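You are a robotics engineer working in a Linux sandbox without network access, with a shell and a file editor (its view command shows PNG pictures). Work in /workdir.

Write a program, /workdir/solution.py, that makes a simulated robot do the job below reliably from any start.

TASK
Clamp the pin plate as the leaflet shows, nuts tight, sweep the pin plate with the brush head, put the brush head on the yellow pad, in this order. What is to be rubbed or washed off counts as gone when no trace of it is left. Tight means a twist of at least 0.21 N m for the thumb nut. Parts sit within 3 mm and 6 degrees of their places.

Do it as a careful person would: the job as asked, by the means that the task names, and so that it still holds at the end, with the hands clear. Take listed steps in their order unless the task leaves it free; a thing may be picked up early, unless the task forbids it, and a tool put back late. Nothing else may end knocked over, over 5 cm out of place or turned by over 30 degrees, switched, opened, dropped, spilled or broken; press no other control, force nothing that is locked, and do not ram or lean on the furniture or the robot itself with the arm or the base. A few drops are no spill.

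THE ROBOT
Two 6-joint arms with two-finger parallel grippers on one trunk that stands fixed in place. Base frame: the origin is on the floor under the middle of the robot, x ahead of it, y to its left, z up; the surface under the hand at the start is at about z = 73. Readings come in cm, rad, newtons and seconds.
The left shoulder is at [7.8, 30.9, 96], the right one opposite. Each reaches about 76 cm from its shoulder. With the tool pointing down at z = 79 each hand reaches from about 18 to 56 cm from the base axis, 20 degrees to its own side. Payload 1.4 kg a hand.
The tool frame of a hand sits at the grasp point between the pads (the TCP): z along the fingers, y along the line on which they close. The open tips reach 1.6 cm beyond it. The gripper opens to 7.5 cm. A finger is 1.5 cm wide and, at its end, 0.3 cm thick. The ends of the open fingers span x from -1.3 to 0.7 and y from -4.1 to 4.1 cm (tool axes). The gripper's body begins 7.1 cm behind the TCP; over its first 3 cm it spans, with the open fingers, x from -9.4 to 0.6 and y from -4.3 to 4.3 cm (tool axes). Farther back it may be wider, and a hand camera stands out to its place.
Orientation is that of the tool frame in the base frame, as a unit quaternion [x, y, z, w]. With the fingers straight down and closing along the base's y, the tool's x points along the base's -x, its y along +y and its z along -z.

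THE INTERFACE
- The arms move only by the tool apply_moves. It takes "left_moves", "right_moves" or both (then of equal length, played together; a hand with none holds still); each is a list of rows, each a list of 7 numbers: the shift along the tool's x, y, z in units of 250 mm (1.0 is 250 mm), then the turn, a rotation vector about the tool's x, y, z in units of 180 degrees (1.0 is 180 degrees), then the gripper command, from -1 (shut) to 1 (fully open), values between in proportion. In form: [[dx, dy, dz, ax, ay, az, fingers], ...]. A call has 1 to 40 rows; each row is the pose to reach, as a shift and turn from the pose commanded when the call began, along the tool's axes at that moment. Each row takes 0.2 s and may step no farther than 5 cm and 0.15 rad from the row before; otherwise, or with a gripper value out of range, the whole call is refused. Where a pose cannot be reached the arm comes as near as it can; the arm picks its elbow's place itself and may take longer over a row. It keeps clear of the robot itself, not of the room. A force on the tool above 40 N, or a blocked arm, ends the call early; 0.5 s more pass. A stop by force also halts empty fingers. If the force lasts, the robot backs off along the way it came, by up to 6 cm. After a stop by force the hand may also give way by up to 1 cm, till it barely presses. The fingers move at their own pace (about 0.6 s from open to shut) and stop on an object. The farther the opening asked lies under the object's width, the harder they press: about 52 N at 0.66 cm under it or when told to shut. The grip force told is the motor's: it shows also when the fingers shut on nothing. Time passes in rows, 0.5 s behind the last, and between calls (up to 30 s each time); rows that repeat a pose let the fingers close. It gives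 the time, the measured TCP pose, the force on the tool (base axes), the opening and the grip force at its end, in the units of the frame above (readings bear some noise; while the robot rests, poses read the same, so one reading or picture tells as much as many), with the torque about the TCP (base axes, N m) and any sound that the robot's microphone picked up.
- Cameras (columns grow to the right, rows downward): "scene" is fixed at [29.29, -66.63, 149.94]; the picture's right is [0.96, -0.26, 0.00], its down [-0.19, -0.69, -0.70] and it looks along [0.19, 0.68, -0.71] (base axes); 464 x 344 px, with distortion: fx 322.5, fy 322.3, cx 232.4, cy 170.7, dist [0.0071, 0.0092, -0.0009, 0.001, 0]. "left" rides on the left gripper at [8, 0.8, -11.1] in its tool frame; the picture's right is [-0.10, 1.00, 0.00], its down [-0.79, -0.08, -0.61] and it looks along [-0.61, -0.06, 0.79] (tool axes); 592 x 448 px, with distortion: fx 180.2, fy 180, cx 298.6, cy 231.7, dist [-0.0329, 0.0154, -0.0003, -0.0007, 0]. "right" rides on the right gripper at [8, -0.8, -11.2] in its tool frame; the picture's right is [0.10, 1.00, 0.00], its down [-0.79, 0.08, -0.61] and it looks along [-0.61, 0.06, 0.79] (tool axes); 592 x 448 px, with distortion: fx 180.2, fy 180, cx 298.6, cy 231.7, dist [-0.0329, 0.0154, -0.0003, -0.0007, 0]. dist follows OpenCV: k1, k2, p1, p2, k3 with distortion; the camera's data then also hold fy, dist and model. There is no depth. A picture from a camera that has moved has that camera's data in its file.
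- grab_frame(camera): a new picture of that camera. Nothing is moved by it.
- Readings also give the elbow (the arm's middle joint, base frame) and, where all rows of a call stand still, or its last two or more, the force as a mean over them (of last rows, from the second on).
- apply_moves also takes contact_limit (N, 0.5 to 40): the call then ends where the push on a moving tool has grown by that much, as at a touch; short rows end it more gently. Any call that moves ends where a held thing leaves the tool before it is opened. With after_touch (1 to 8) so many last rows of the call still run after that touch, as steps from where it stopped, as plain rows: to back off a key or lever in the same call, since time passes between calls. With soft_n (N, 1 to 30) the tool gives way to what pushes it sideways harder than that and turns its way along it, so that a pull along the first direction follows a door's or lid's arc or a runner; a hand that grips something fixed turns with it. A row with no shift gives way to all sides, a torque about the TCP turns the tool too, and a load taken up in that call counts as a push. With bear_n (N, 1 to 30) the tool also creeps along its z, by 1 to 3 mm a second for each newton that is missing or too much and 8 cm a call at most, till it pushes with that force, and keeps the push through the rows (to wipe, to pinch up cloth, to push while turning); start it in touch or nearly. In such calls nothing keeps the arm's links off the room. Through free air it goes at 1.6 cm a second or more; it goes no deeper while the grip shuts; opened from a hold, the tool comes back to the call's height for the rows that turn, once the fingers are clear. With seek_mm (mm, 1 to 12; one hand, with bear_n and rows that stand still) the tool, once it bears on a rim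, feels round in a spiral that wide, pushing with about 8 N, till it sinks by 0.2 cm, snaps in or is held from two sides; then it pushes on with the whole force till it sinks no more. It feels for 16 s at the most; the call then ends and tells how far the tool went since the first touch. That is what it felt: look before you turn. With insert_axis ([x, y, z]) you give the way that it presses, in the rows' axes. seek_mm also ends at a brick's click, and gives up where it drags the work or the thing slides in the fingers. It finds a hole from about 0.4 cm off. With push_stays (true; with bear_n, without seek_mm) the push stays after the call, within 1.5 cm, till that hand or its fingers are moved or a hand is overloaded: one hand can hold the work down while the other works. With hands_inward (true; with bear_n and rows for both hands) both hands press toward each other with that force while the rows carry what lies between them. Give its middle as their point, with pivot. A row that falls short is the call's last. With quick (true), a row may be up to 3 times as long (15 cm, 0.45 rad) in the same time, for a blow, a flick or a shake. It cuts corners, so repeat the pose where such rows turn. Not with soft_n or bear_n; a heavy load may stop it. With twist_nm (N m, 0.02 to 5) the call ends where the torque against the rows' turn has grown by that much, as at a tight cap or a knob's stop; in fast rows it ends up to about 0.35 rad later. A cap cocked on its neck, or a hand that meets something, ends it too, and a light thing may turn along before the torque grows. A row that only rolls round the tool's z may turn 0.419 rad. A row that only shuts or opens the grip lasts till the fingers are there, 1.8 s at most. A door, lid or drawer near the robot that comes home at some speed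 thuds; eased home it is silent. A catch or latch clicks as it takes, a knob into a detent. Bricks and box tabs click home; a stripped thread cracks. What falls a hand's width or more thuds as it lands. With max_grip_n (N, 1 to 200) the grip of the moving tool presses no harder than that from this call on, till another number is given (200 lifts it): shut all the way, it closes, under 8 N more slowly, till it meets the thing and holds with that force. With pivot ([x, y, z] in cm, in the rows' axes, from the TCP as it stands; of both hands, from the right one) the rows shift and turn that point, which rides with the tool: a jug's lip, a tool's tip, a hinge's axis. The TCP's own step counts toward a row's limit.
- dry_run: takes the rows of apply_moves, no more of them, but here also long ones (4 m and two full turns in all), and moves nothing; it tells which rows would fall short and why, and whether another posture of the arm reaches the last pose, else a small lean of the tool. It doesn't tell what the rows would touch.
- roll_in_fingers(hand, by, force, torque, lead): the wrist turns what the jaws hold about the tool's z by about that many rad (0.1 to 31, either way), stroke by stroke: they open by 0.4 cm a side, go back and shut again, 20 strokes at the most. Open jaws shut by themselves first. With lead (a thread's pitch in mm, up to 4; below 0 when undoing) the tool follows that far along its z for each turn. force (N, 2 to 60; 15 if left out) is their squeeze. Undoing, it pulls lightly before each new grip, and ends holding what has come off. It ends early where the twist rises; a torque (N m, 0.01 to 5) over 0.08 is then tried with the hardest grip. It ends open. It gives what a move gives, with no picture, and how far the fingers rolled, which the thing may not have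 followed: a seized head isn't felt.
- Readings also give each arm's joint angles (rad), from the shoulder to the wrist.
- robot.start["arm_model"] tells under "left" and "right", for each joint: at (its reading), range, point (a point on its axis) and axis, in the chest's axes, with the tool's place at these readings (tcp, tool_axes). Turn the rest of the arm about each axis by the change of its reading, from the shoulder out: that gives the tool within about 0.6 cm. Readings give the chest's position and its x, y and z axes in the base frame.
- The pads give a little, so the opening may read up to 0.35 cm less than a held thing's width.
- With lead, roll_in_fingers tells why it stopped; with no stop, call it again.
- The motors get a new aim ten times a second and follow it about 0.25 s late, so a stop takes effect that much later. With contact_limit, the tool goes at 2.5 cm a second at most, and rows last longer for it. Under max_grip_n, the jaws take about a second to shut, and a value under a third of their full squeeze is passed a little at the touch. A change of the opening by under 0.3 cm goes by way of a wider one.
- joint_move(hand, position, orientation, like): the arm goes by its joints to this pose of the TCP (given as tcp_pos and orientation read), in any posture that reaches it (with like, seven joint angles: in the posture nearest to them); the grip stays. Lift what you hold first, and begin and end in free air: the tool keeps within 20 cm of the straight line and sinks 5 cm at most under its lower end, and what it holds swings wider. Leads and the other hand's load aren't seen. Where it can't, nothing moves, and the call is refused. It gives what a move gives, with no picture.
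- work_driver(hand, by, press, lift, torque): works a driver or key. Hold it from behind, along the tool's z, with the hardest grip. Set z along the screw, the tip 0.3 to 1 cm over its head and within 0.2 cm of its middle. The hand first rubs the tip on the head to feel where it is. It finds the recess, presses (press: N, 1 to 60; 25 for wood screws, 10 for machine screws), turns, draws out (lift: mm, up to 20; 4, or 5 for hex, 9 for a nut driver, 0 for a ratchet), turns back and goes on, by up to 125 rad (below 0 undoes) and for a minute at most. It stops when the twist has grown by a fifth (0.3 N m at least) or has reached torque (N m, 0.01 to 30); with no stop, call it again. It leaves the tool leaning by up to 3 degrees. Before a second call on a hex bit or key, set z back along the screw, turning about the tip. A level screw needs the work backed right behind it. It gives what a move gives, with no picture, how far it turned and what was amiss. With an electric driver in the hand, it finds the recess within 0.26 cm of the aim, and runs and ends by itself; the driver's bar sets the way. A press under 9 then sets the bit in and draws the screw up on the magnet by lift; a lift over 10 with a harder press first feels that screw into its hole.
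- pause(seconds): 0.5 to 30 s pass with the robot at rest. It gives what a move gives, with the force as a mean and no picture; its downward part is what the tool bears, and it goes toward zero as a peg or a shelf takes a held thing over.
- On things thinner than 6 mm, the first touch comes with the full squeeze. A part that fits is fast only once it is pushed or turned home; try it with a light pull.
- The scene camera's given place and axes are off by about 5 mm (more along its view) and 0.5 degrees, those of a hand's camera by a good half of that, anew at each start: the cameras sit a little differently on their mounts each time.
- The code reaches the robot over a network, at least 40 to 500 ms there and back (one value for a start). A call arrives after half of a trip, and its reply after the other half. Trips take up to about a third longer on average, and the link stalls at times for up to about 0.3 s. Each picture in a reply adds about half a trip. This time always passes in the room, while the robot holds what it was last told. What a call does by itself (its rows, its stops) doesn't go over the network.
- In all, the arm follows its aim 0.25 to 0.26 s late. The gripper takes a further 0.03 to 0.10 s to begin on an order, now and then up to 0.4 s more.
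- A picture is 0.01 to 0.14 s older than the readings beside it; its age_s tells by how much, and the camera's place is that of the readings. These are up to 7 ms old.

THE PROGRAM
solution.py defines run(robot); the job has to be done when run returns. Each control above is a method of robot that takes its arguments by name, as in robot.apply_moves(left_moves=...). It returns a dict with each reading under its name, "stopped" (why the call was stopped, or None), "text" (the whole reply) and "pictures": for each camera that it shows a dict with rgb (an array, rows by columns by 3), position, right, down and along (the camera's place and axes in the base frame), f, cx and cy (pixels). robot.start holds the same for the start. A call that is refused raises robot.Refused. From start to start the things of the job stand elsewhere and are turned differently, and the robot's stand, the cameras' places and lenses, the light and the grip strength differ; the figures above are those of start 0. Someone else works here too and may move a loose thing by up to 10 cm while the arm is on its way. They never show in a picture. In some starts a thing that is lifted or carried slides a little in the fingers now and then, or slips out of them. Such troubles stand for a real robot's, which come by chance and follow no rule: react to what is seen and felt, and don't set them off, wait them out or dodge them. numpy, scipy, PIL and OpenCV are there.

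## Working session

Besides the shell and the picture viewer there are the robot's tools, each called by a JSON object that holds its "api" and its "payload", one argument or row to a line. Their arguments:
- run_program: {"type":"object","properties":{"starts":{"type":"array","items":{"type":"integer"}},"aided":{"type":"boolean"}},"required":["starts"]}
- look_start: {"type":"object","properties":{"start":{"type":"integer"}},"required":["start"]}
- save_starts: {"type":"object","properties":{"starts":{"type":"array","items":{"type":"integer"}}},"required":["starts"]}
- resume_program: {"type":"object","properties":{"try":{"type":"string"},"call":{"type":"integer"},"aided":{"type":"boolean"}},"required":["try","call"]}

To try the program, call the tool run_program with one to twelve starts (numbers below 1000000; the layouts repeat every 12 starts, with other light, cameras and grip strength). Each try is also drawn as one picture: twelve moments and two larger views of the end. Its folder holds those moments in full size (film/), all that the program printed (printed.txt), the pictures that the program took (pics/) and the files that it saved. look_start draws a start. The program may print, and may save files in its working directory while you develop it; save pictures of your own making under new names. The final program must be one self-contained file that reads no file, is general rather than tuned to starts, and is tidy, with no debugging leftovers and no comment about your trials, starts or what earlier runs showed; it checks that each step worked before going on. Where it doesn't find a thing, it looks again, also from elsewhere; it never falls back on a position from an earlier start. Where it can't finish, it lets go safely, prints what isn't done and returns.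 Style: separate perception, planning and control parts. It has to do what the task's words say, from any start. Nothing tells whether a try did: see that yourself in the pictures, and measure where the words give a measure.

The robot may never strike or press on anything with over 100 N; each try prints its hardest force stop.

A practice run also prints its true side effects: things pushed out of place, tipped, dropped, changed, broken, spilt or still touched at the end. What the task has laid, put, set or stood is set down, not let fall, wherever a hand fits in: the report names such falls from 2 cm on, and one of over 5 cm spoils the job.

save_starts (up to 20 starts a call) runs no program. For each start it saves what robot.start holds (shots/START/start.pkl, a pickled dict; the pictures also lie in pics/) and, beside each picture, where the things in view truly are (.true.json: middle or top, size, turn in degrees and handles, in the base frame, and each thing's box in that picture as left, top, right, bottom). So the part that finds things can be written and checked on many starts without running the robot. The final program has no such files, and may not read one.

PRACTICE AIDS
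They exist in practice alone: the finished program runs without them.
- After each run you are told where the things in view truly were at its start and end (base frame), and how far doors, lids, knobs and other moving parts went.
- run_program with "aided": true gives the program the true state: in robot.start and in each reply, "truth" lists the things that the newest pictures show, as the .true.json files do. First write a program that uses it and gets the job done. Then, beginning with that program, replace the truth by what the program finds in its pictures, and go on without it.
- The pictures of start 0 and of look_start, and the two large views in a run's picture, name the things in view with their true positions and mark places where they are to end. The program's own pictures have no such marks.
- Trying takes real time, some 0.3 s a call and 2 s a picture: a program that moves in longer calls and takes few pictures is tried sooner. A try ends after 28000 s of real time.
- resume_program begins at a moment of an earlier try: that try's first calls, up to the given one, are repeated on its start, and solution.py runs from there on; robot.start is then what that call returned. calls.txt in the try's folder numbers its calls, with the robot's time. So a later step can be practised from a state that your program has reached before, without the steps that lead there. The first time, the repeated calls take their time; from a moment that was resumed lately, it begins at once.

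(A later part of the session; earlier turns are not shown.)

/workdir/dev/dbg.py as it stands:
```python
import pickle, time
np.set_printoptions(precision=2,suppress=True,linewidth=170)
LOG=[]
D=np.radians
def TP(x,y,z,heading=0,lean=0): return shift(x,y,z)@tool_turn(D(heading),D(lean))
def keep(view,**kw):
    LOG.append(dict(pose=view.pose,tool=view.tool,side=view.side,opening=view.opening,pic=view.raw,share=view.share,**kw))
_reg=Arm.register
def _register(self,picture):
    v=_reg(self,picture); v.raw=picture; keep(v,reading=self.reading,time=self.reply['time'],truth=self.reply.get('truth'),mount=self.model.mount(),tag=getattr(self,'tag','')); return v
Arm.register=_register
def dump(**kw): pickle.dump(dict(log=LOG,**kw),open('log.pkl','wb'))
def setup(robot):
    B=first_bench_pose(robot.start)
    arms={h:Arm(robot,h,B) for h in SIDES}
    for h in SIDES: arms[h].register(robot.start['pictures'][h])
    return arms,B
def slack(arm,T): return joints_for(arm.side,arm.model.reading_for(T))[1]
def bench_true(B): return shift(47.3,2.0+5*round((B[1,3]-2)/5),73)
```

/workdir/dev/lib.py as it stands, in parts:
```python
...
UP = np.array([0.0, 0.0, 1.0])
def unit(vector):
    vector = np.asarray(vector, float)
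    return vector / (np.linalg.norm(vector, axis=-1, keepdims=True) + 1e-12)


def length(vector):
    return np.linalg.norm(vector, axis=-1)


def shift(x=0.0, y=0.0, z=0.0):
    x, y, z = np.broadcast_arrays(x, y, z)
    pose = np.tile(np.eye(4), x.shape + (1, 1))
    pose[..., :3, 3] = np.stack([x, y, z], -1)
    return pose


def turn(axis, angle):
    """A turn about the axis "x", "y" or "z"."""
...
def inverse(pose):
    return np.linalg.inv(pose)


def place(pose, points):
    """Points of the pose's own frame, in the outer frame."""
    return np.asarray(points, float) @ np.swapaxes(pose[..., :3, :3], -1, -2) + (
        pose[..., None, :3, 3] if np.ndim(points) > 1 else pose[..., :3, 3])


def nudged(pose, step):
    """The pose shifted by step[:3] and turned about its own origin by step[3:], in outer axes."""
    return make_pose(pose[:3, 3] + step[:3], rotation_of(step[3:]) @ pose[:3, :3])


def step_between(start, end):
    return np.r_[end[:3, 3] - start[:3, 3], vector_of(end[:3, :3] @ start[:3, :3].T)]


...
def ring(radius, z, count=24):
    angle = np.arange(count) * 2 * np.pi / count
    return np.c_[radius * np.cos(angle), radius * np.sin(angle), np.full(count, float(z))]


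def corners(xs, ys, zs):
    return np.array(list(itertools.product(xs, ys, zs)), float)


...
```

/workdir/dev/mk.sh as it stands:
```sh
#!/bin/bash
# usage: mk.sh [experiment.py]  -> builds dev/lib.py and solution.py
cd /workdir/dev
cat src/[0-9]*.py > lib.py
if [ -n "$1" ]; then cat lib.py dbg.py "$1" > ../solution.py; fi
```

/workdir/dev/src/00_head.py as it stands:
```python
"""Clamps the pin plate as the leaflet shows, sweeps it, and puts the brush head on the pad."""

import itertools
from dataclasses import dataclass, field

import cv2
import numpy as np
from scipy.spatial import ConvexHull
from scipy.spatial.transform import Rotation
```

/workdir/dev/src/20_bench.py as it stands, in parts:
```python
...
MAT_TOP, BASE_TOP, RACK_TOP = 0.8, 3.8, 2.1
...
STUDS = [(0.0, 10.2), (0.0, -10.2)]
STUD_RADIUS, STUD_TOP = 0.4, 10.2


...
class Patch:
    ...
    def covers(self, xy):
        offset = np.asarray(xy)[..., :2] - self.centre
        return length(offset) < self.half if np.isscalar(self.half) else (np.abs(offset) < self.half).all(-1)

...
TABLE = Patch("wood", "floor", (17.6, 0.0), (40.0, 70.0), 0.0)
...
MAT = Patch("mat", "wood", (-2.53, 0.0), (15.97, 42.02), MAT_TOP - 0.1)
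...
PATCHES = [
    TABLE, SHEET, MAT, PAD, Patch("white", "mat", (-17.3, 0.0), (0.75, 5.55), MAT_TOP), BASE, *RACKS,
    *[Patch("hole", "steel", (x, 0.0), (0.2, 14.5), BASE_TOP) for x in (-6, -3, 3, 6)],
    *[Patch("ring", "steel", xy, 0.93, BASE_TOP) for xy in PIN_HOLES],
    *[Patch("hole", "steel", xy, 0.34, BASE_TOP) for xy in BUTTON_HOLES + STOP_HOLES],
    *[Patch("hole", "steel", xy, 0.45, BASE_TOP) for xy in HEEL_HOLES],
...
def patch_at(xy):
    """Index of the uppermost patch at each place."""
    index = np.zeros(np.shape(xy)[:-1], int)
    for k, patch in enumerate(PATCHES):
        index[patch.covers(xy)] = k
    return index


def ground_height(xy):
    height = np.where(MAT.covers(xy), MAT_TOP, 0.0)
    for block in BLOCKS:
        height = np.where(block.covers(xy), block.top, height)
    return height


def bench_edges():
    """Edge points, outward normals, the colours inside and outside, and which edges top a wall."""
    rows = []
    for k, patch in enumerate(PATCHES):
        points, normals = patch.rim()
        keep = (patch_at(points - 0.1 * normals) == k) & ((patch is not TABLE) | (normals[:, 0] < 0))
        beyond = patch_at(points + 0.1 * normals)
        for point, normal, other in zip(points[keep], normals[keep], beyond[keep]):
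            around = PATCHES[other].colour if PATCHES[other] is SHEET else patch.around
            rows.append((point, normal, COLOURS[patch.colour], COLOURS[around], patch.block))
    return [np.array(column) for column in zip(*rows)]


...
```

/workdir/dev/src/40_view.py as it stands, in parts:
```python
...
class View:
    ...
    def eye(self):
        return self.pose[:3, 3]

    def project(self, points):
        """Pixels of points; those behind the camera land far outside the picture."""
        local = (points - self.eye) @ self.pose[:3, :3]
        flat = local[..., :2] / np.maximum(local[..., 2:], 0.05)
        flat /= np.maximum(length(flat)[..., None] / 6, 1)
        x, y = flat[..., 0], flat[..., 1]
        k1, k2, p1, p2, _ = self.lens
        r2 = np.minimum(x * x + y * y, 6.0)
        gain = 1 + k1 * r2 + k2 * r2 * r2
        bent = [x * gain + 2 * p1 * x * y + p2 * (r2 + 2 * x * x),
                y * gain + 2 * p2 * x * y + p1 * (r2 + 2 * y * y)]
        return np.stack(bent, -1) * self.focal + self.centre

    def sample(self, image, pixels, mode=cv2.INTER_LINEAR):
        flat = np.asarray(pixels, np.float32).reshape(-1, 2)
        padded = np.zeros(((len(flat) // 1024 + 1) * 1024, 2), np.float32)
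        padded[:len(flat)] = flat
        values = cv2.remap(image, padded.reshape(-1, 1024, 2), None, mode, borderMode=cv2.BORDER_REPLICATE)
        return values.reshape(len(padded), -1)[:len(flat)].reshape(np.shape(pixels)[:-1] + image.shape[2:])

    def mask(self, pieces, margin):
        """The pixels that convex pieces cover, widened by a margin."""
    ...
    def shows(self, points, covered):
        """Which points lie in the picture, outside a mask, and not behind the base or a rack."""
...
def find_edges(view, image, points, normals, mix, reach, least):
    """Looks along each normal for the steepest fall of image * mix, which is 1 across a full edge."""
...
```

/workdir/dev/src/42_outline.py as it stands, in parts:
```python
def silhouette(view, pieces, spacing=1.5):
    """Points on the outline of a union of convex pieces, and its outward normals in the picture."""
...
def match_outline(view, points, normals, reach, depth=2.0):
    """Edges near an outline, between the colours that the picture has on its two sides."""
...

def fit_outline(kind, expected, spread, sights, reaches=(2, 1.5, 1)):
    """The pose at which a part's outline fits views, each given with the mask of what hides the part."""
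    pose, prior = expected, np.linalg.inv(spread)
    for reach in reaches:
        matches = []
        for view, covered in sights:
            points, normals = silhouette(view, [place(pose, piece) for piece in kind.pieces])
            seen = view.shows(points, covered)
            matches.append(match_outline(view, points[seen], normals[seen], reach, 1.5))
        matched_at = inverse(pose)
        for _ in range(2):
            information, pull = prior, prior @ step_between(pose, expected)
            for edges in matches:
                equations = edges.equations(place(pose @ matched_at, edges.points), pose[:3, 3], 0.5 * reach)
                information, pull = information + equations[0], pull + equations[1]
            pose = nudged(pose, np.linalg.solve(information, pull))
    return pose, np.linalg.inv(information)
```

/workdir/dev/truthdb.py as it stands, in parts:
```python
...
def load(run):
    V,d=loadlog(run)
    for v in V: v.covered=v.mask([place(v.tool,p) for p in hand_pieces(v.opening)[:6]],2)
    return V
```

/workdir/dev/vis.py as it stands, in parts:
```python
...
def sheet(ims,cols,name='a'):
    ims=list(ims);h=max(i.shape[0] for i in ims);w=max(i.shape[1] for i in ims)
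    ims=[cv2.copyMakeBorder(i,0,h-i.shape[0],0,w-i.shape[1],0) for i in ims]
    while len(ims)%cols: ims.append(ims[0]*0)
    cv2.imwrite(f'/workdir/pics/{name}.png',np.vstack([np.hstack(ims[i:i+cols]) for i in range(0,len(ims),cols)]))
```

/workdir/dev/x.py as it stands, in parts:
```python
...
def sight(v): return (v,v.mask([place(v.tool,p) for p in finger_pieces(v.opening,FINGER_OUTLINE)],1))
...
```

View /workdir/pics/a.png

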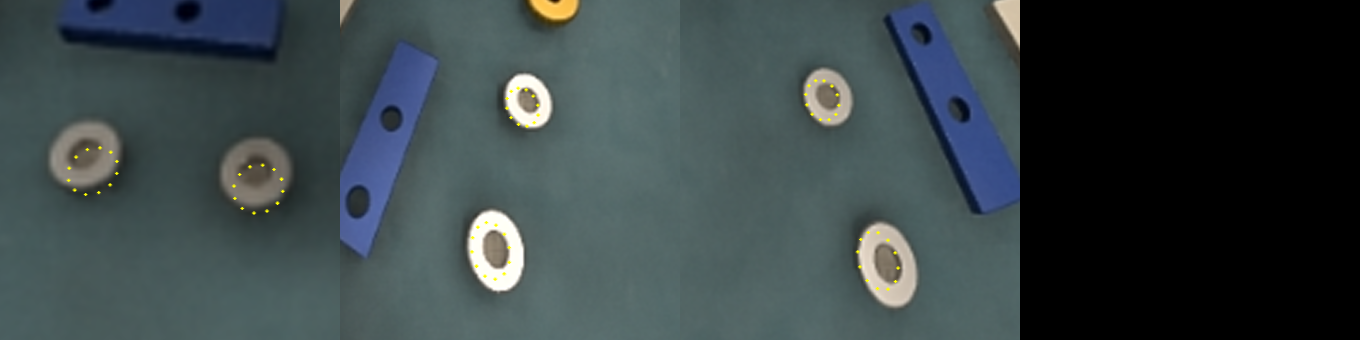

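```bash
cd /workdir/dev; python - <<'E'
s=open('src/20_bench.py').read()
a=s.index('def ground_height');b=s.index('def bench_edges')
s=s[:a]+s[b:]
s=s.replace('STUD_RADIUS, STUD_TOP = 0.4, 10.2','STUD_RADIUS, STUD_TOP = 0.4, 10.2\nWASHER_STANDS, STAND_RADIUS, STAND_TOP = [(-9.9, -21.0), (-9.9, -26.5)], 0.65, 1.6')
open('src/20_bench.py','w').write(s)
E
cat > src/27_parts.py <<'E'
def cone(low, high, lower, upper=None):
    return np.vstack([ring(lower, low), ring(upper or lower, high)])


def turned(*segments):
    """Convex pieces of a round part from (low, high, radius[, upper radius]), centred on its length."""
    return [cone(*segment) - UP * segments[-1][1] / 2 for segment in segments]


def slab(long, wide, thick):
    return [corners((-long / 2, long / 2), (-wide / 2, wide / 2), (-thick / 2, thick / 2))]


def inside(piece, points):
    planes = ConvexHull(piece).equations
    return (points @ planes[:, :3].T + planes[:, 3]).max(-1) < 0


@dataclass(eq=False)
class Kind:
    """A sort of part. Its frame lies in its middle, with z up as it is fitted and x along a slab.

    tints gives each piece its colour. reversible is true where it may be fitted upside down.
    """
    name: str
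    count: int
    tints: list
    pieces: list
    round: bool = True
    reversible: bool = False
    mass: float = 0.03

    def __post_init__(self):
        self.tints = self.tints * (len(self.pieces) // len(self.tints))
        self.vertices = np.vstack(self.pieces)
        self.half = self.vertices.max(0)
        self.radius = length(self.vertices).max()
        self.rim = self.vertices[::2] if self.round else np.vstack(
            [(piece[:, None] + piece)[np.triu_indices(8)] / 2 for piece in self.pieces if len(piece) == 8]
            + [piece[::4] for piece in self.pieces if len(piece) > 8])
        self.filling = {}
        cloud = (qmc.Halton(3, scramble=False).random(6000) * 2 - 1) * self.half
        for tint in dict.fromkeys(self.tints):
            within = np.any([inside(piece, cloud) for piece, own in zip(self.pieces, self.tints) if own == tint], 0)
            self.filling[tint] = cloud[within][:100]

    def solid(self, pose):
        return [place(pose, piece) for piece in self.pieces]


STEM = 1.25
PEG = ((0, 0.25, 0.2, 0.37), (0.25, STEM, 0.37))
BUTTON = Kind("rest button", 2, ["black"], turned(*PEG, (STEM, 2.4, 0.68)))
PIN = Kind("locating pin", 2, ["brass"], turned(*PEG, (STEM, 2.4, 0.68), (2.4, 3.07, 0.38), (3.07, 3.6, 0.38, 0.15)))
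STOP = Kind("stop pin", 2, ["red"], turned(*PEG, (STEM, 3.52, 0.92), (3.52, 3.9, 0.92, 0.73)))
POST = Kind("heel post", 2, ["black"], turned((0, 0.27, 0.31, 0.48), (0.27, STEM, 0.48), (STEM, 4.2, 1.07),
                                              (4.2, 4.7, 0.39), (4.7, 5.0, 0.39, 0.21)))
SLEEVE = Kind("buffer sleeve", 2, ["green"], turned((0, 2.6, 0.88)), reversible=True)
PLATE = Kind("pin plate", 1, ["slate"], slab(16.0, 5.6, 1.8), round=False, mass=0.4)
STRAP = Kind("strap clamp", 2, ["blue"], slab(7.8, 2.3, 1.2), round=False, reversible=True)
WASHER = Kind("thick washer", 2, ["bright"], turned((0, 0.5, 1.12)), reversible=True)
NUT = Kind("thumb nut", 2, ["brass"], turned((0, 0.9, 0.92), (0.9, 1.6, 1.43)))
BRUSH = Kind("brush head", 1, ["grey", "grey", "orange", "orange", "orange"],
             [corners((-3.1, 3.1), (-1.42, 1.42), (-4.5, 0.0)), cone(0.7, 4.5, 1.35), cone(0.0, 0.7, 1.45),
              corners((-3.5, -3.1), (-1.8, 1.8), (-3.78, 0.25)), corners((3.1, 3.5), (-1.8, 1.8), (-3.78, 0.25))],
             round=False, mass=0.1)
KINDS = [BRUSH, PLATE, STRAP, STOP, SLEEVE, POST, NUT, PIN, BUTTON, WASHER]
STRAP_STUD_HOLE, STRAP_HEEL_HOLE = (-0.6, 0.0), (2.6, 0.0)


@dataclass(eq=False)
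class Part:
    kind: Kind
    pose: np.ndarray
    fitted: bool = False

    @property
    def solid(self):
        return self.kind.solid(self.pose)


E
sed -i 's/^from scipy.spatial.transform import Rotation/from scipy.spatial.transform import Rotation\nfrom scipy.stats import qmc/; s/^import itertools/import functools\nimport itertools/' src/00_head.py
cat > src/28_relief.py <<'E'
class Relief:
    """The height of the topmost surface at each place of the bench."""

    CELL = 0.125
    LOW, HIGH = np.array([-32.0, -70.0]), np.array([48.0, 70.0])
    PLACES = np.stack(np.meshgrid(np.arange(LOW[0], HIGH[0], CELL), np.arange(LOW[1], HIGH[1], CELL), indexing="ij"), -1)

    def __init__(self, heights):
        self.heights = heights.astype(np.float32)

    @classmethod
    def cells(cls, points):
        index = np.rint((points[..., :2] - cls.LOW) / cls.CELL).astype(int)
        return tuple(np.clip(index[..., k], 0, cls.PLACES.shape[k] - 1) for k in (0, 1))

    def at(self, points):
        return self.heights[self.cells(np.asarray(points))]

    def covered_with(self, pieces):
        relief = Relief(self.heights)
        for piece in pieces:
            window = tuple(slice(cells.min(), cells.max() + 1) for cells in self.cells(piece))
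            planes = ConvexHull(piece).equations
            rise = np.where(np.abs(planes[:, 2]) < 1e-6, 1e-6, planes[:, 2])
            limits = -(self.PLACES[window] @ planes[:, :2].T + planes[:, 3]) / rise
            top, bottom = limits[..., rise > 0].min(-1), limits[..., rise < 0].max(-1)
            relief.heights[window] = np.maximum(relief.heights[window], np.where(top > bottom, top, -np.inf))
        return relief

    def widened(self, margin):
        width = 2 * int(round(margin / self.CELL)) + 1
        return Relief(cv2.dilate(self.heights, cv2.getStructuringElement(cv2.MORPH_ELLIPSE, (width, width))))

    def gap(self, poses, points):
        """How high above the relief the points of a body stay, at each of its poses."""
        placed = place(poses, points)
        return (placed[..., 2] - self.at(placed)).min(-1)


PATCH_MAP = patch_at(Relief.PLACES)
FLOOR = Relief(np.array([MAT_TOP if patch is MAT else patch.top for patch in PATCHES])[PATCH_MAP]).covered_with(
    [cone(0, STAND_TOP, STAND_RADIUS) + (*xy, 0) for xy in WASHER_STANDS])
STUD_SOLIDS = [cone(BASE_TOP, STUD_TOP, STUD_RADIUS) + (*xy, 0) for xy in STUDS]


E
cat > src/44_colour.py <<'E'
# --------------------------------------------------------------------------------------
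# Perception: colours, and what speaks for a part at each pixel.
# --------------------------------------------------------------------------------------

# Middle and spread of each tint as log(red / green), log(blue / green) and log brightness.
TINTS = {
    "mat": ((-0.29, 0.07, 4.48), (0.045, 0.03, 0.2)), "wood": ((0.14, -0.31, 4.74), (0.04, 0.05, 0.2)),
    "sheet": ((-0.41, -0.22, 4.42), (0.05, 0.05, 0.2)), "pad": ((0.12, -1.1, 4.72), (0.035, 0.17, 0.13)),
    "steel": ((-0.04, -0.02, 4.78), (0.03, 0.03, 0.22)), "white": ((-0.02, -0.06, 5.14), (0.03, 0.03, 0.17)),
    "hole": ((-0.03, -0.04, 3.9), (0.06, 0.06, 0.5)), "ring": ((0.12, -0.6, 4.4), (0.08, 0.25, 0.45)),
    "grey": ((-0.04, -0.03, 4.35), (0.06, 0.06, 0.65)), "black": ((-0.04, -0.04, 3.45), (0.11, 0.11, 0.33)),
    "slate": ((-0.06, -0.09, 4.1), (0.06, 0.05, 0.5)), "bright": ((-0.04, -0.02, 5.1), (0.035, 0.035, 0.38)),
    "brass": ((0.17, -0.75, 4.3), (0.09, 0.22, 0.42)), "orange": ((0.34, -0.8, 4.25), (0.06, 0.22, 0.34)),
    "red": ((0.92, -0.1, 3.9), (0.22, 0.12, 0.38)), "green": ((-0.77, -0.52, 3.85), (0.13, 0.1, 0.4)),
    "blue": ((-0.38, 0.52, 4.3), (0.09, 0.09, 0.42)),
}
PART_TINTS = ("grey", "black", "brass", "orange", "red", "green", "blue")
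MAT_RGB = (62.0, 86.0, 93.0)


@functools.lru_cache
def pixel_rays(size, focal, centre, lens):
    """The direction of each pixel in the camera's axes."""
    pixels = np.stack(np.meshgrid(*map(np.arange, size)), -1).astype(np.float32)
    matrix = np.array([[focal[0], 0, centre[0]], [0, focal[1], centre[1]], [0, 0, 1]])
    flat = cv2.undistortPointsIter(pixels.reshape(-1, 1, 2), matrix, np.array(lens), None, None, (1, 25, 0))
    return unit(np.dstack([flat.reshape(pixels.shape), np.ones(size[::-1])]))


class Colours:
    """A view's colours, balanced on the mat, set against what the bare bench would show."""

    def __init__(self, view):
        self.view = view
        self.cast_rays()
        on_mat = (self.expected == "mat") & (view.covered == 0) & (self.depth < 60)
        gain = MAT_RGB / np.median(view.image[on_mat], 0) if on_mat.sum() > 300 else np.ones(3)
        logs = np.log(view.image * gain.astype(np.float32) + 12)
        self.features = np.array([logs[..., 0] - logs[..., 1], logs[..., 2] - logs[..., 1], logs.mean(2)])
        self.known = {}
        self.rest = 0.15 * np.mean([self.density(tint) for tint in PART_TINTS], 0) + 0.003
        for tint in np.unique(self.expected):
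            self.rest += cv2.blur((self.expected == tint).astype(np.float32), (3, 3)) * self.density(tint)

    def cast_rays(self):
        view = self.view
        rays = pixel_rays(*map(tuple, (view.size, view.focal, view.centre, view.lens))) @ view.pose[:3, :3].T
        fall = np.maximum(-rays[..., 2], 1e-3)
        names = np.array([patch.colour if patch.colour in TINTS else "grey" for patch in PATCHES])
        self.depth = view.eye[2] / fall
        self.ground = view.eye + rays * self.depth[..., None]
        self.expected = np.where(TABLE.covers(self.ground), names[PATCH_MAP[Relief.cells(self.ground)]], "grey")
        for level in np.arange(MAT_TOP - 0.1, BASE_TOP + 0.1, 0.7).tolist() + [BASE_TOP]:
            depth = (view.eye[2] - level) / fall
            patch = PATCH_MAP[Relief.cells(view.eye + rays * depth[..., None])]
            tops = np.array([other.top for other in PATCHES])[patch]
            hit = tops > level - 0.01
            self.expected[hit] = np.where(tops[hit] < level + 0.11, names[patch[hit]], "grey")
            self.depth[hit] = depth[hit]
        self.depth = self.depth.astype(np.float32)

    def density(self, tint):
        middle, spread = (np.array(row, np.float32)[:, None, None] for row in TINTS[tint])
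        base = 1 + (((self.features - middle) / spread) ** 2).sum(0) / 5
        return 0.07 / spread.prod() / (base * base) ** 2

    def evidence(self, tint):
        """From -1 where a pixel surely is not of a part with this tint, to 1 where it surely is."""
        if tint not in self.known:
            density = self.density(tint)
            self.known[tint] = (density - self.rest) / (density + self.rest)
        return self.known[tint]


E
cat > src/46_detect.py <<'E'
# --------------------------------------------------------------------------------------
# Perception: finding the parts.
# --------------------------------------------------------------------------------------

def resting_turns(kind):
    """The ways in which a part can lie on a level surface, each as a turn and as its own upward axis."""
    if kind.round:
        turns = [np.eye(4), turn("y", np.pi / 2), turn("y", np.pi)]
    else:
        turns = [np.eye(4), turn("x", np.pi / 2), turn("x", -np.pi / 2), turn("x", np.pi), turn("y", np.pi / 2)]
    return np.array(turns)


def levelled(kind, pose):
    """The pose in the nearest way of resting on a level surface, and how far (rad) it is from that."""
    up = pose[2, :3]
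    if kind.round:
        ups = [UP, -UP, unit(up * (1, 1, 0) + (1e-6, 0, 0))]
    else:
        ups = np.r_[np.eye(3), -np.eye(3)]
    nearest = pose[:3, :3] @ max(ups, key=lambda other: other @ up)
    angle = np.arccos(np.clip(nearest[2], -1, 1))
    return nudged(pose, np.r_[0, 0, 0, unit(np.cross(nearest, UP)) * angle]), angle


class Search:
    """Looks for parts in a set of views. Parts that are known hide what lies behind them."""

    def __init__(self, views, support, known=()):
        self.views, self.support = views, support
        self.hidden = [view.covered.copy() for view in views]
        self.known = []
        self.random = np.random.default_rng(0)
        for part in known:
            self.explain(part)

    def explain(self, part):
        self.known.append(part)
        for view, hidden in zip(self.views, self.hidden):
            hidden |= view.mask(part.solid, 1)

    def votes(self, points, tint):
        """The views' mean evidence that points lie inside something of a tint."""
        total, weight = np.zeros(points.shape[:-1]), np.full(points.shape[:-1], 0.15)
        for view, hidden in zip(self.views, self.hidden):
            pixels, distance = view.project(points), length(points - view.eye)
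            layers = np.dstack([view.colours.evidence(tint), view.colours.depth, hidden])
            evidence, depth, covered = np.moveaxis(view.sample(layers, pixels), -1, 0)
            seen = ((pixels > 0) & (pixels < view.size - 1)).all(-1) & (covered < 0.5) & (distance < depth + 0.5)
            share = seen * np.minimum(1, (28 / distance) ** 2)
            total, weight = total + share * evidence, weight + share
        return total / weight

    def spots(self, kind, allowed, count):
        """The places where most speaks for the part's tint."""
        places = Relief.PLACES[::3, ::3]
        use = allowed[::3, ::3]
        levels = np.arange(0.3, min(2 * kind.radius, 3.5), 0.7)
        points = np.c_[places[use], self.support.at(places[use])] + levels[:, None, None] * UP
        score = np.zeros(use.shape, np.float32)
        score[use] = np.maximum(self.votes(points, kind.tints[-1]) - 0.1, 0).sum(0) / len(levels)
        score = cv2.GaussianBlur(score, (0, 0), 1.2 * kind.half[1])
        spots = []
        while len(spots) < count and score.max() > 0.02:
            spots.append(places[np.unravel_index(score.argmax(), score.shape)])
            score[length(places - spots[-1]) < kind.radius] = 0
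        return spots

    def rough_poses(self, kind, spot):
        """Unlike poses near a spot in which the part rests on the bench and fills the most votes."""
        cell, reach = max(0.2, kind.radius / 18), kind.radius + max(1.0, 0.7 * kind.radius)
        low = np.r_[spot - reach, self.support.at(spot) - 0.8]
        shape = np.ceil(np.array([2 * reach, 2 * reach, min(2 * kind.radius + 1.6, 11)]) / cell).astype(int)
        grid = low + cell * np.moveaxis(np.indices(shape), 0, -1)
        volumes = {tint: self.votes(grid, tint) for tint in kind.filling}

        def rated(poses):
            poses[..., 2, 3] -= self.support.gap(poses, kind.rim)
            upward = np.abs(poses[..., 2, :3])
            level = np.maximum(upward[..., 2], length(upward[..., :2])) if kind.round else upward.max(-1)
            score = -0.15 * np.minimum(np.arccos(np.minimum(level, 1)), 0.3)
            for tint, points in kind.filling.items():
                index = np.clip(np.rint((place(poses, points) - low) / cell).astype(int), 0, shape - 1)
                score = score + volumes[tint][tuple(np.moveaxis(index, -1, 0))].mean(-1) / len(volumes)
            return score

        headings = turn("z", np.arange(12) * np.pi / 6)
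        poses = (shift(*spot) @ headings[:, None] @ resting_turns(kind)).reshape(-1, 4, 4)
        scores = rated(poses)
        for scale in np.geomspace(1, 0.08, 22):
            trials = np.repeat(poses[:, None], 8, 1)
            trials[..., :2, 3] += self.random.normal(size=(len(poses), 8, 2)) * scale * 0.35 * kind.radius
            turns = self.random.normal(size=(len(poses), 8, 3)) * scale * 0.35
            turns[:, :5, :2] = 0
            trials[..., :3, :3] = Rotation.from_rotvec(turns.reshape(-1, 3)).as_matrix().reshape(-1, 8, 3, 3) @ trials[..., :3, :3]
            trials = np.concatenate([poses[:, None], trials], 1)
            rates = rated(trials)
            poses, scores = trials[np.arange(len(poses)), rates.argmax(1)], rates.max(1)
        chosen = []
        for k in np.argsort(-scores):
            if scores[k] > max(0.1, scores.max() - 0.25) and not any(alike(kind, poses[k], other) for other in chosen):
                chosen.append(poses[k])
        return chosen[:4]

    def sights(self, kind, pose, count=6):
        """The nearest views that show most of a part, each with the mask of what hides it."""
        points = place(pose, kind.rim)
        sights = [(view, hidden) for view, hidden in zip(self.views, self.hidden) if view.shows(points, hidden).mean() > 0.45]
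        return sorted(sights, key=lambda sight: length(sight[0].eye - pose[:3, 3]))[:count]

    def refined(self, kind, pose):
        """The pose fitted to the part's outline, first by its tint and then by the picture's edges."""
        sights = self.sights(kind, pose)
        scale = max(1.0, kind.radius / 2.5)
        spread = np.diag(np.square([0.3 * scale, 0.3 * scale, 0.15 * scale, 0.15, 0.15, 0.3]))
        pose = fit_outline(kind, pose, spread, sights, (5, 3, 2), by_tint=True)
        pose = fit_outline(kind, pose, spread / 4, sights, (2, 1.5))
        level, angle = levelled(kind, pose)
        if angle < 0.07:
            rest = level[2, 3] - self.support.gap(level, kind.rim)
            pose = shift(z=rest - level[2, 3]) @ level if abs(rest - level[2, 3]) < 0.25 else level
            pose = fit_outline(kind, pose, np.diag(np.square([0.1, 0.1, 0.02, 0.005, 0.005, 0.1])), sights, (1.5, 1))
        return pose

    def rating(self, kind, pose):
        """How well the part's tints fill its outline and end there: 1 at best, 0 or less if it is not there."""
        total, weight = 0.0, 0.1
        for view, hidden in self.sights(kind, pose, 8):
            solid = kind.solid(pose)
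            whole = view.mask(solid, 0)
            left, top, width, height = cv2.boundingRect(whole)
            window = np.s_[max(top - 6, 0):top + height + 6, max(left - 6, 0):left + width + 6]
            filled = np.full(whole[window].shape, -1.0)
            for piece, tint in zip(solid, kind.tints):
                filled = np.where(view.mask([piece], 0)[window], np.maximum(filled, view.colours.evidence(tint)[window]), filled)
            free = hidden[window] == 0
            distance = cv2.distanceTransform(1 - whole[window], cv2.DIST_L2, 3)
            within, around = free & (distance == 0), free & (distance > 1.5) & (distance < 5)
            if within.any() and around.any():
                spill = np.maximum(view.colours.evidence(kind.tints[-1])[window][around], 0).mean()
                share = min(1, (28 / length(view.eye - pose[:3, 3])) ** 2) * within.sum() / whole.sum()
                total, weight = total + share * (filled[within].mean() - spill), weight + share
        return total / weight

    def best_at(self, kind, spot):
        """The best rating and pose of a part near a spot."""
        poses = [self.refined(kind, pose) for pose in self.rough_poses(kind, spot)]
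        return max([(self.rating(kind, pose), pose) for pose in poses], key=lambda entry: entry[0], default=(-1, None))

    def find(self, kind, count, allowed):
        """Finds up to so many parts of a kind at allowed places."""
        finds = [self.best_at(kind, spot) for spot in self.spots(kind, allowed, count + 2)]
        parts = []
        for rating, pose in sorted(finds, key=lambda entry: -entry[0]):
            if len(parts) < count and rating > 0.2 and self.rating(kind, pose) > 0.2:
                parts.append(Part(kind, pose))
                parts[-1].rating = rating
                self.explain(parts[-1])
        return parts


def alike(kind, pose, other):
    """Whether two poses of a part look much the same."""
    cosines = (pose[:3, :3] * other[:3, :3]).sum(0)
    upright = abs(cosines[2]) if kind.reversible or kind is PLATE else cosines[2]
    return length(pose[:3, 3] - other[:3, 3]) < 0.3 * kind.radius and upright > 0.9 and (kind.round or abs(cosines[0]) > 0.9)


E
python - <<'E'
s=open('/workdir/dev/src/42_outline.py').read()
a=s.index('def fit_outline')
s=s[:a]+'''def match_tint(view, kind, points, normals, reach):
    """Edges near an outline at which the evidence for a part's tints ends."""
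    evidence = functools.reduce(np.maximum, [view.colours.evidence(tint) for tint in kind.filling])
    return find_edges(view, evidence, points, normals, np.full((len(points), 1), 0.5), reach, 0.12)


def fit_outline(kind, expected, spread, sights, reaches=(2, 1.5, 1), by_tint=False):
    """The pose at which a part's outline fits views, each given with the mask of what hides the part."""
    pose, prior = expected, np.linalg.inv(spread)
    for reach in reaches:
        matches = []
        for view, covered in sights:
            points, normals = silhouette(view, kind.solid(pose))
            seen = view.shows(points, covered)
            if by_tint:
                matches.append(match_tint(view, kind, points[seen], normals[seen], reach))
            else:
                matches.append(match_outline(view, points[seen], normals[seen], reach, 1.5))
        matched_at = inverse(pose)
        for _ in range(2):
            information, pull = prior, prior @ step_between(pose, expected)
            for edges in matches:
                equations = edges.equations(place(pose @ matched_at, edges.points), pose[:3, 3], 0.5 * reach)
                information, pull = information + equations[0], pull + equations[1]
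            pose = nudged(pose, np.linalg.solve(information, pull))
    return pose


'''
open('/workdir/dev/src/42_outline.py','w').write(s)
s=open('/workdir/dev/src/40_view.py').read()
s=s.replace('''    def project(self, points):''','''    @functools.cached_property
    def colours(self):
        return Colours(self)

    def project(self, points):''')
open('/workdir/dev/src/40_view.py','w').write(s)
E
./mk.sh; cat > t.py <<'E'
from truthdb import *
V=load('011_start26');ims=[]
for v in (V[2],V[5],V[11]):
    t=time.time();c=v.colours;print(time.time()-t)
    e=lambda n:np.clip(c.evidence(n),0,1)
    ims+=[v.rgb[::-1,::-1,::-1],(np.dstack([e('black'),e('brass'),e('orange')])*255).astype('u1')[::-1,::-1],(np.dstack([e('blue'),e('green'),e('red')])*255+e('grey')[...,None]*110).clip(0,255).astype('u1')[::-1,::-1]]
sheet(ims,3)
E
OMP_NUM_THREADS=1 python t.py
```

```text
0.1823585033416748
0.11273431777954102
0.11739349365234375
```

View /workdir/pics/a.png

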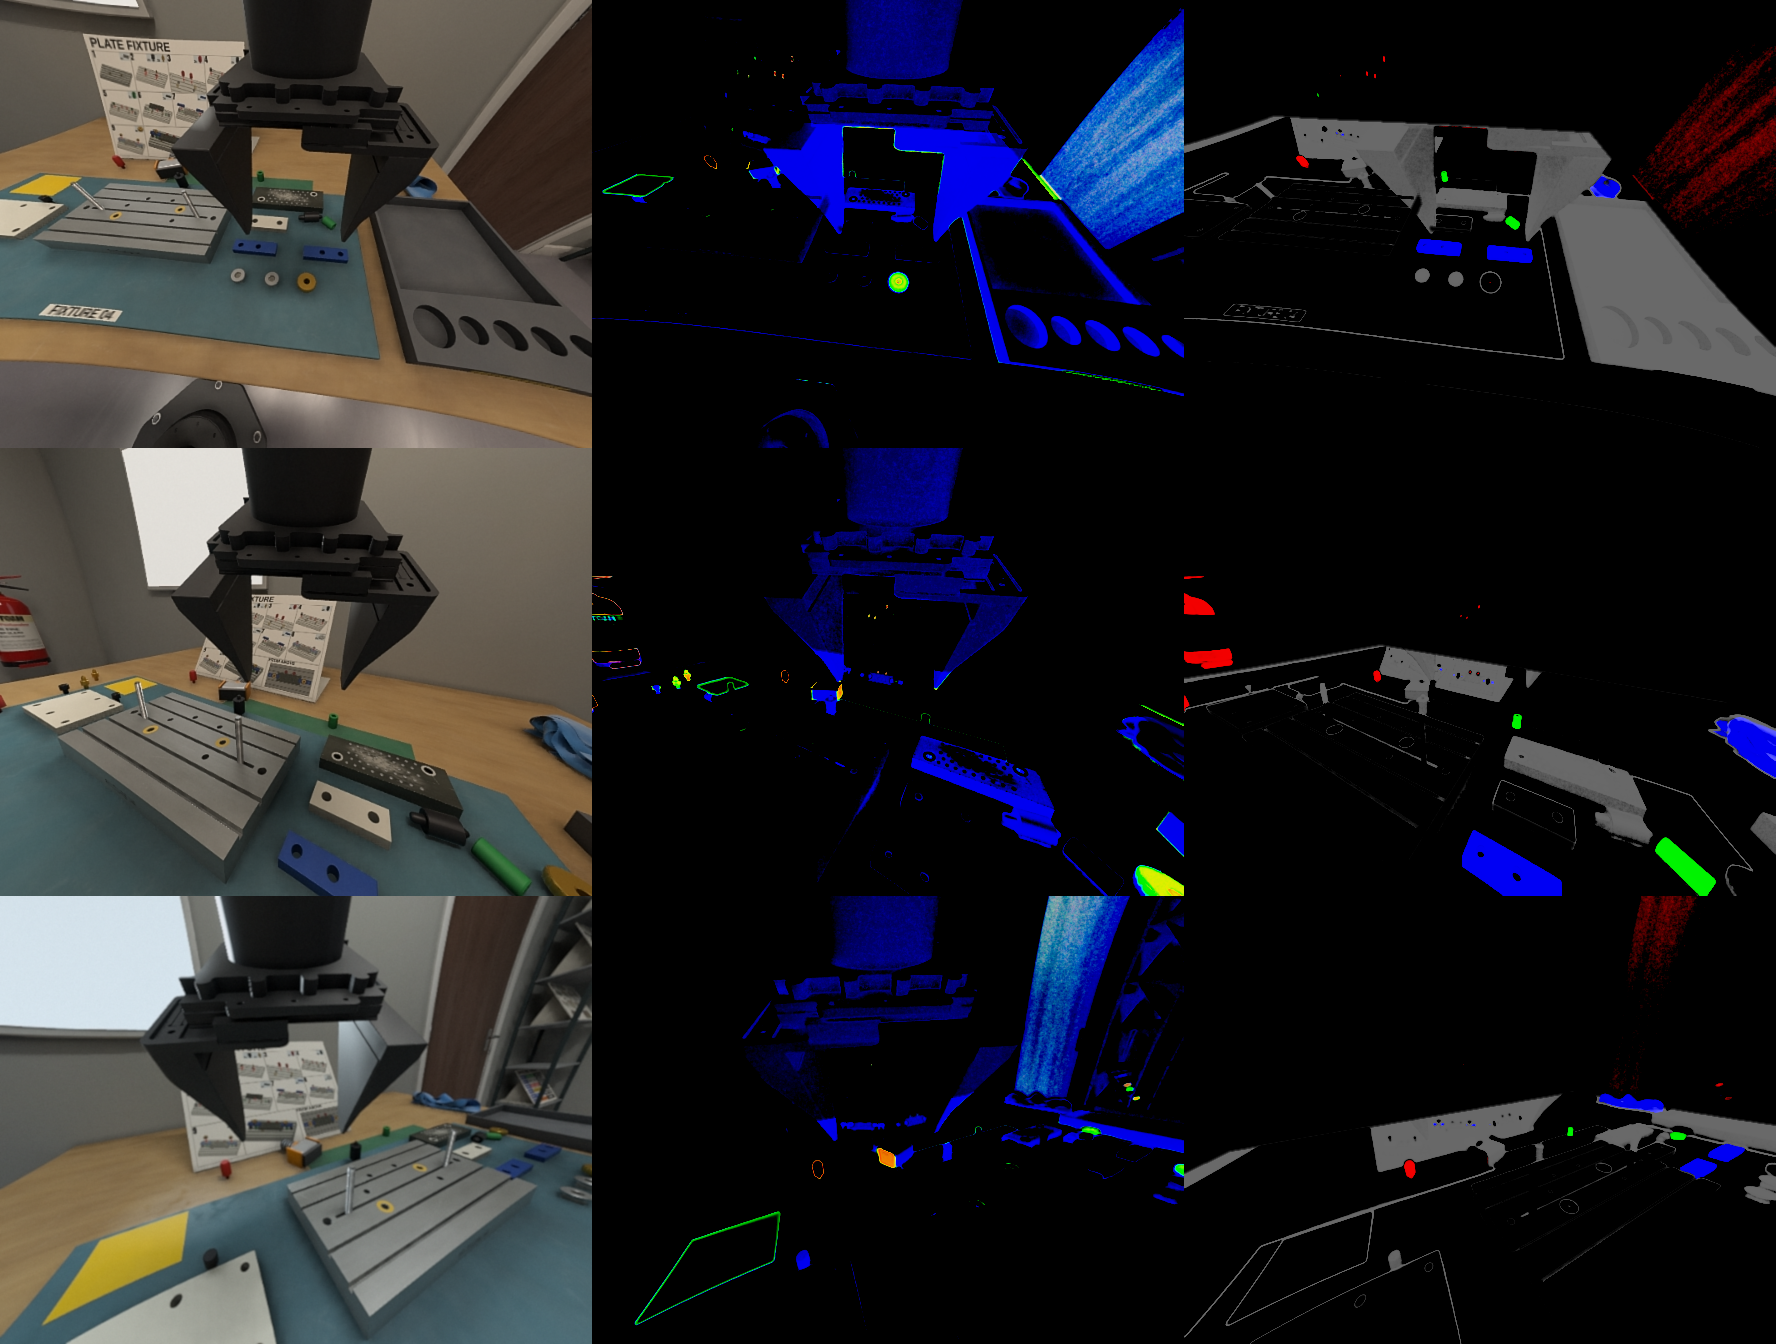

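```bash
cd /workdir/dev; cat >> src/46_detect.py <<'E'
@dataclass
class Surroundings:
    """The things beside the work that the hands have to miss, and where parts may lie."""
    solids: list
    open_ground: np.ndarray


def largest_blob(mask, width):
    """The corners of the largest piece of a map that is nowhere narrower than a width."""
    kernel = cv2.getStructuringElement(cv2.MORPH_ELLIPSE, (2 * int(width / 2 / Relief.CELL) + 1,) * 2)
    mask = cv2.morphologyEx(mask.astype(np.uint8), cv2.MORPH_CLOSE, np.ones((9, 9), np.uint8))
    count, labels, stats, _ = cv2.connectedComponentsWithStats(cv2.morphologyEx(mask, cv2.MORPH_OPEN, kernel))
    return Relief.PLACES[labels == 1 + stats[1:, cv2.CC_STAT_AREA].argmax()] if count > 1 else None


E
./mk.sh; cat > t.py <<'E'
from truthdb import *
ims=[]
for L in range(12):
    V=load(f'011_start{24+L}');S=Search(V,FLOOR)
    P=Relief.PLACES[::3,::3];g=S.votes(np.dstack([P,FLOOR.at(P)]),'grey')
    im=cv2.cvtColor(((g+1)*127).astype('u1'),cv2.COLOR_GRAY2BGR)[::-1,::-1].copy()
    for x in range(-30,48,10):
        for y in range(-60,70,10): cv2.circle(im,(int((70-y)/.375),int((48-x)/.375)),1,(0,0,255) if x or y else (0,255,0),-1)
    ims.append(im)
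sheet(ims,4)
E
OMP_NUM_THREADS=1 python t.py
```

```text
(no output)
```

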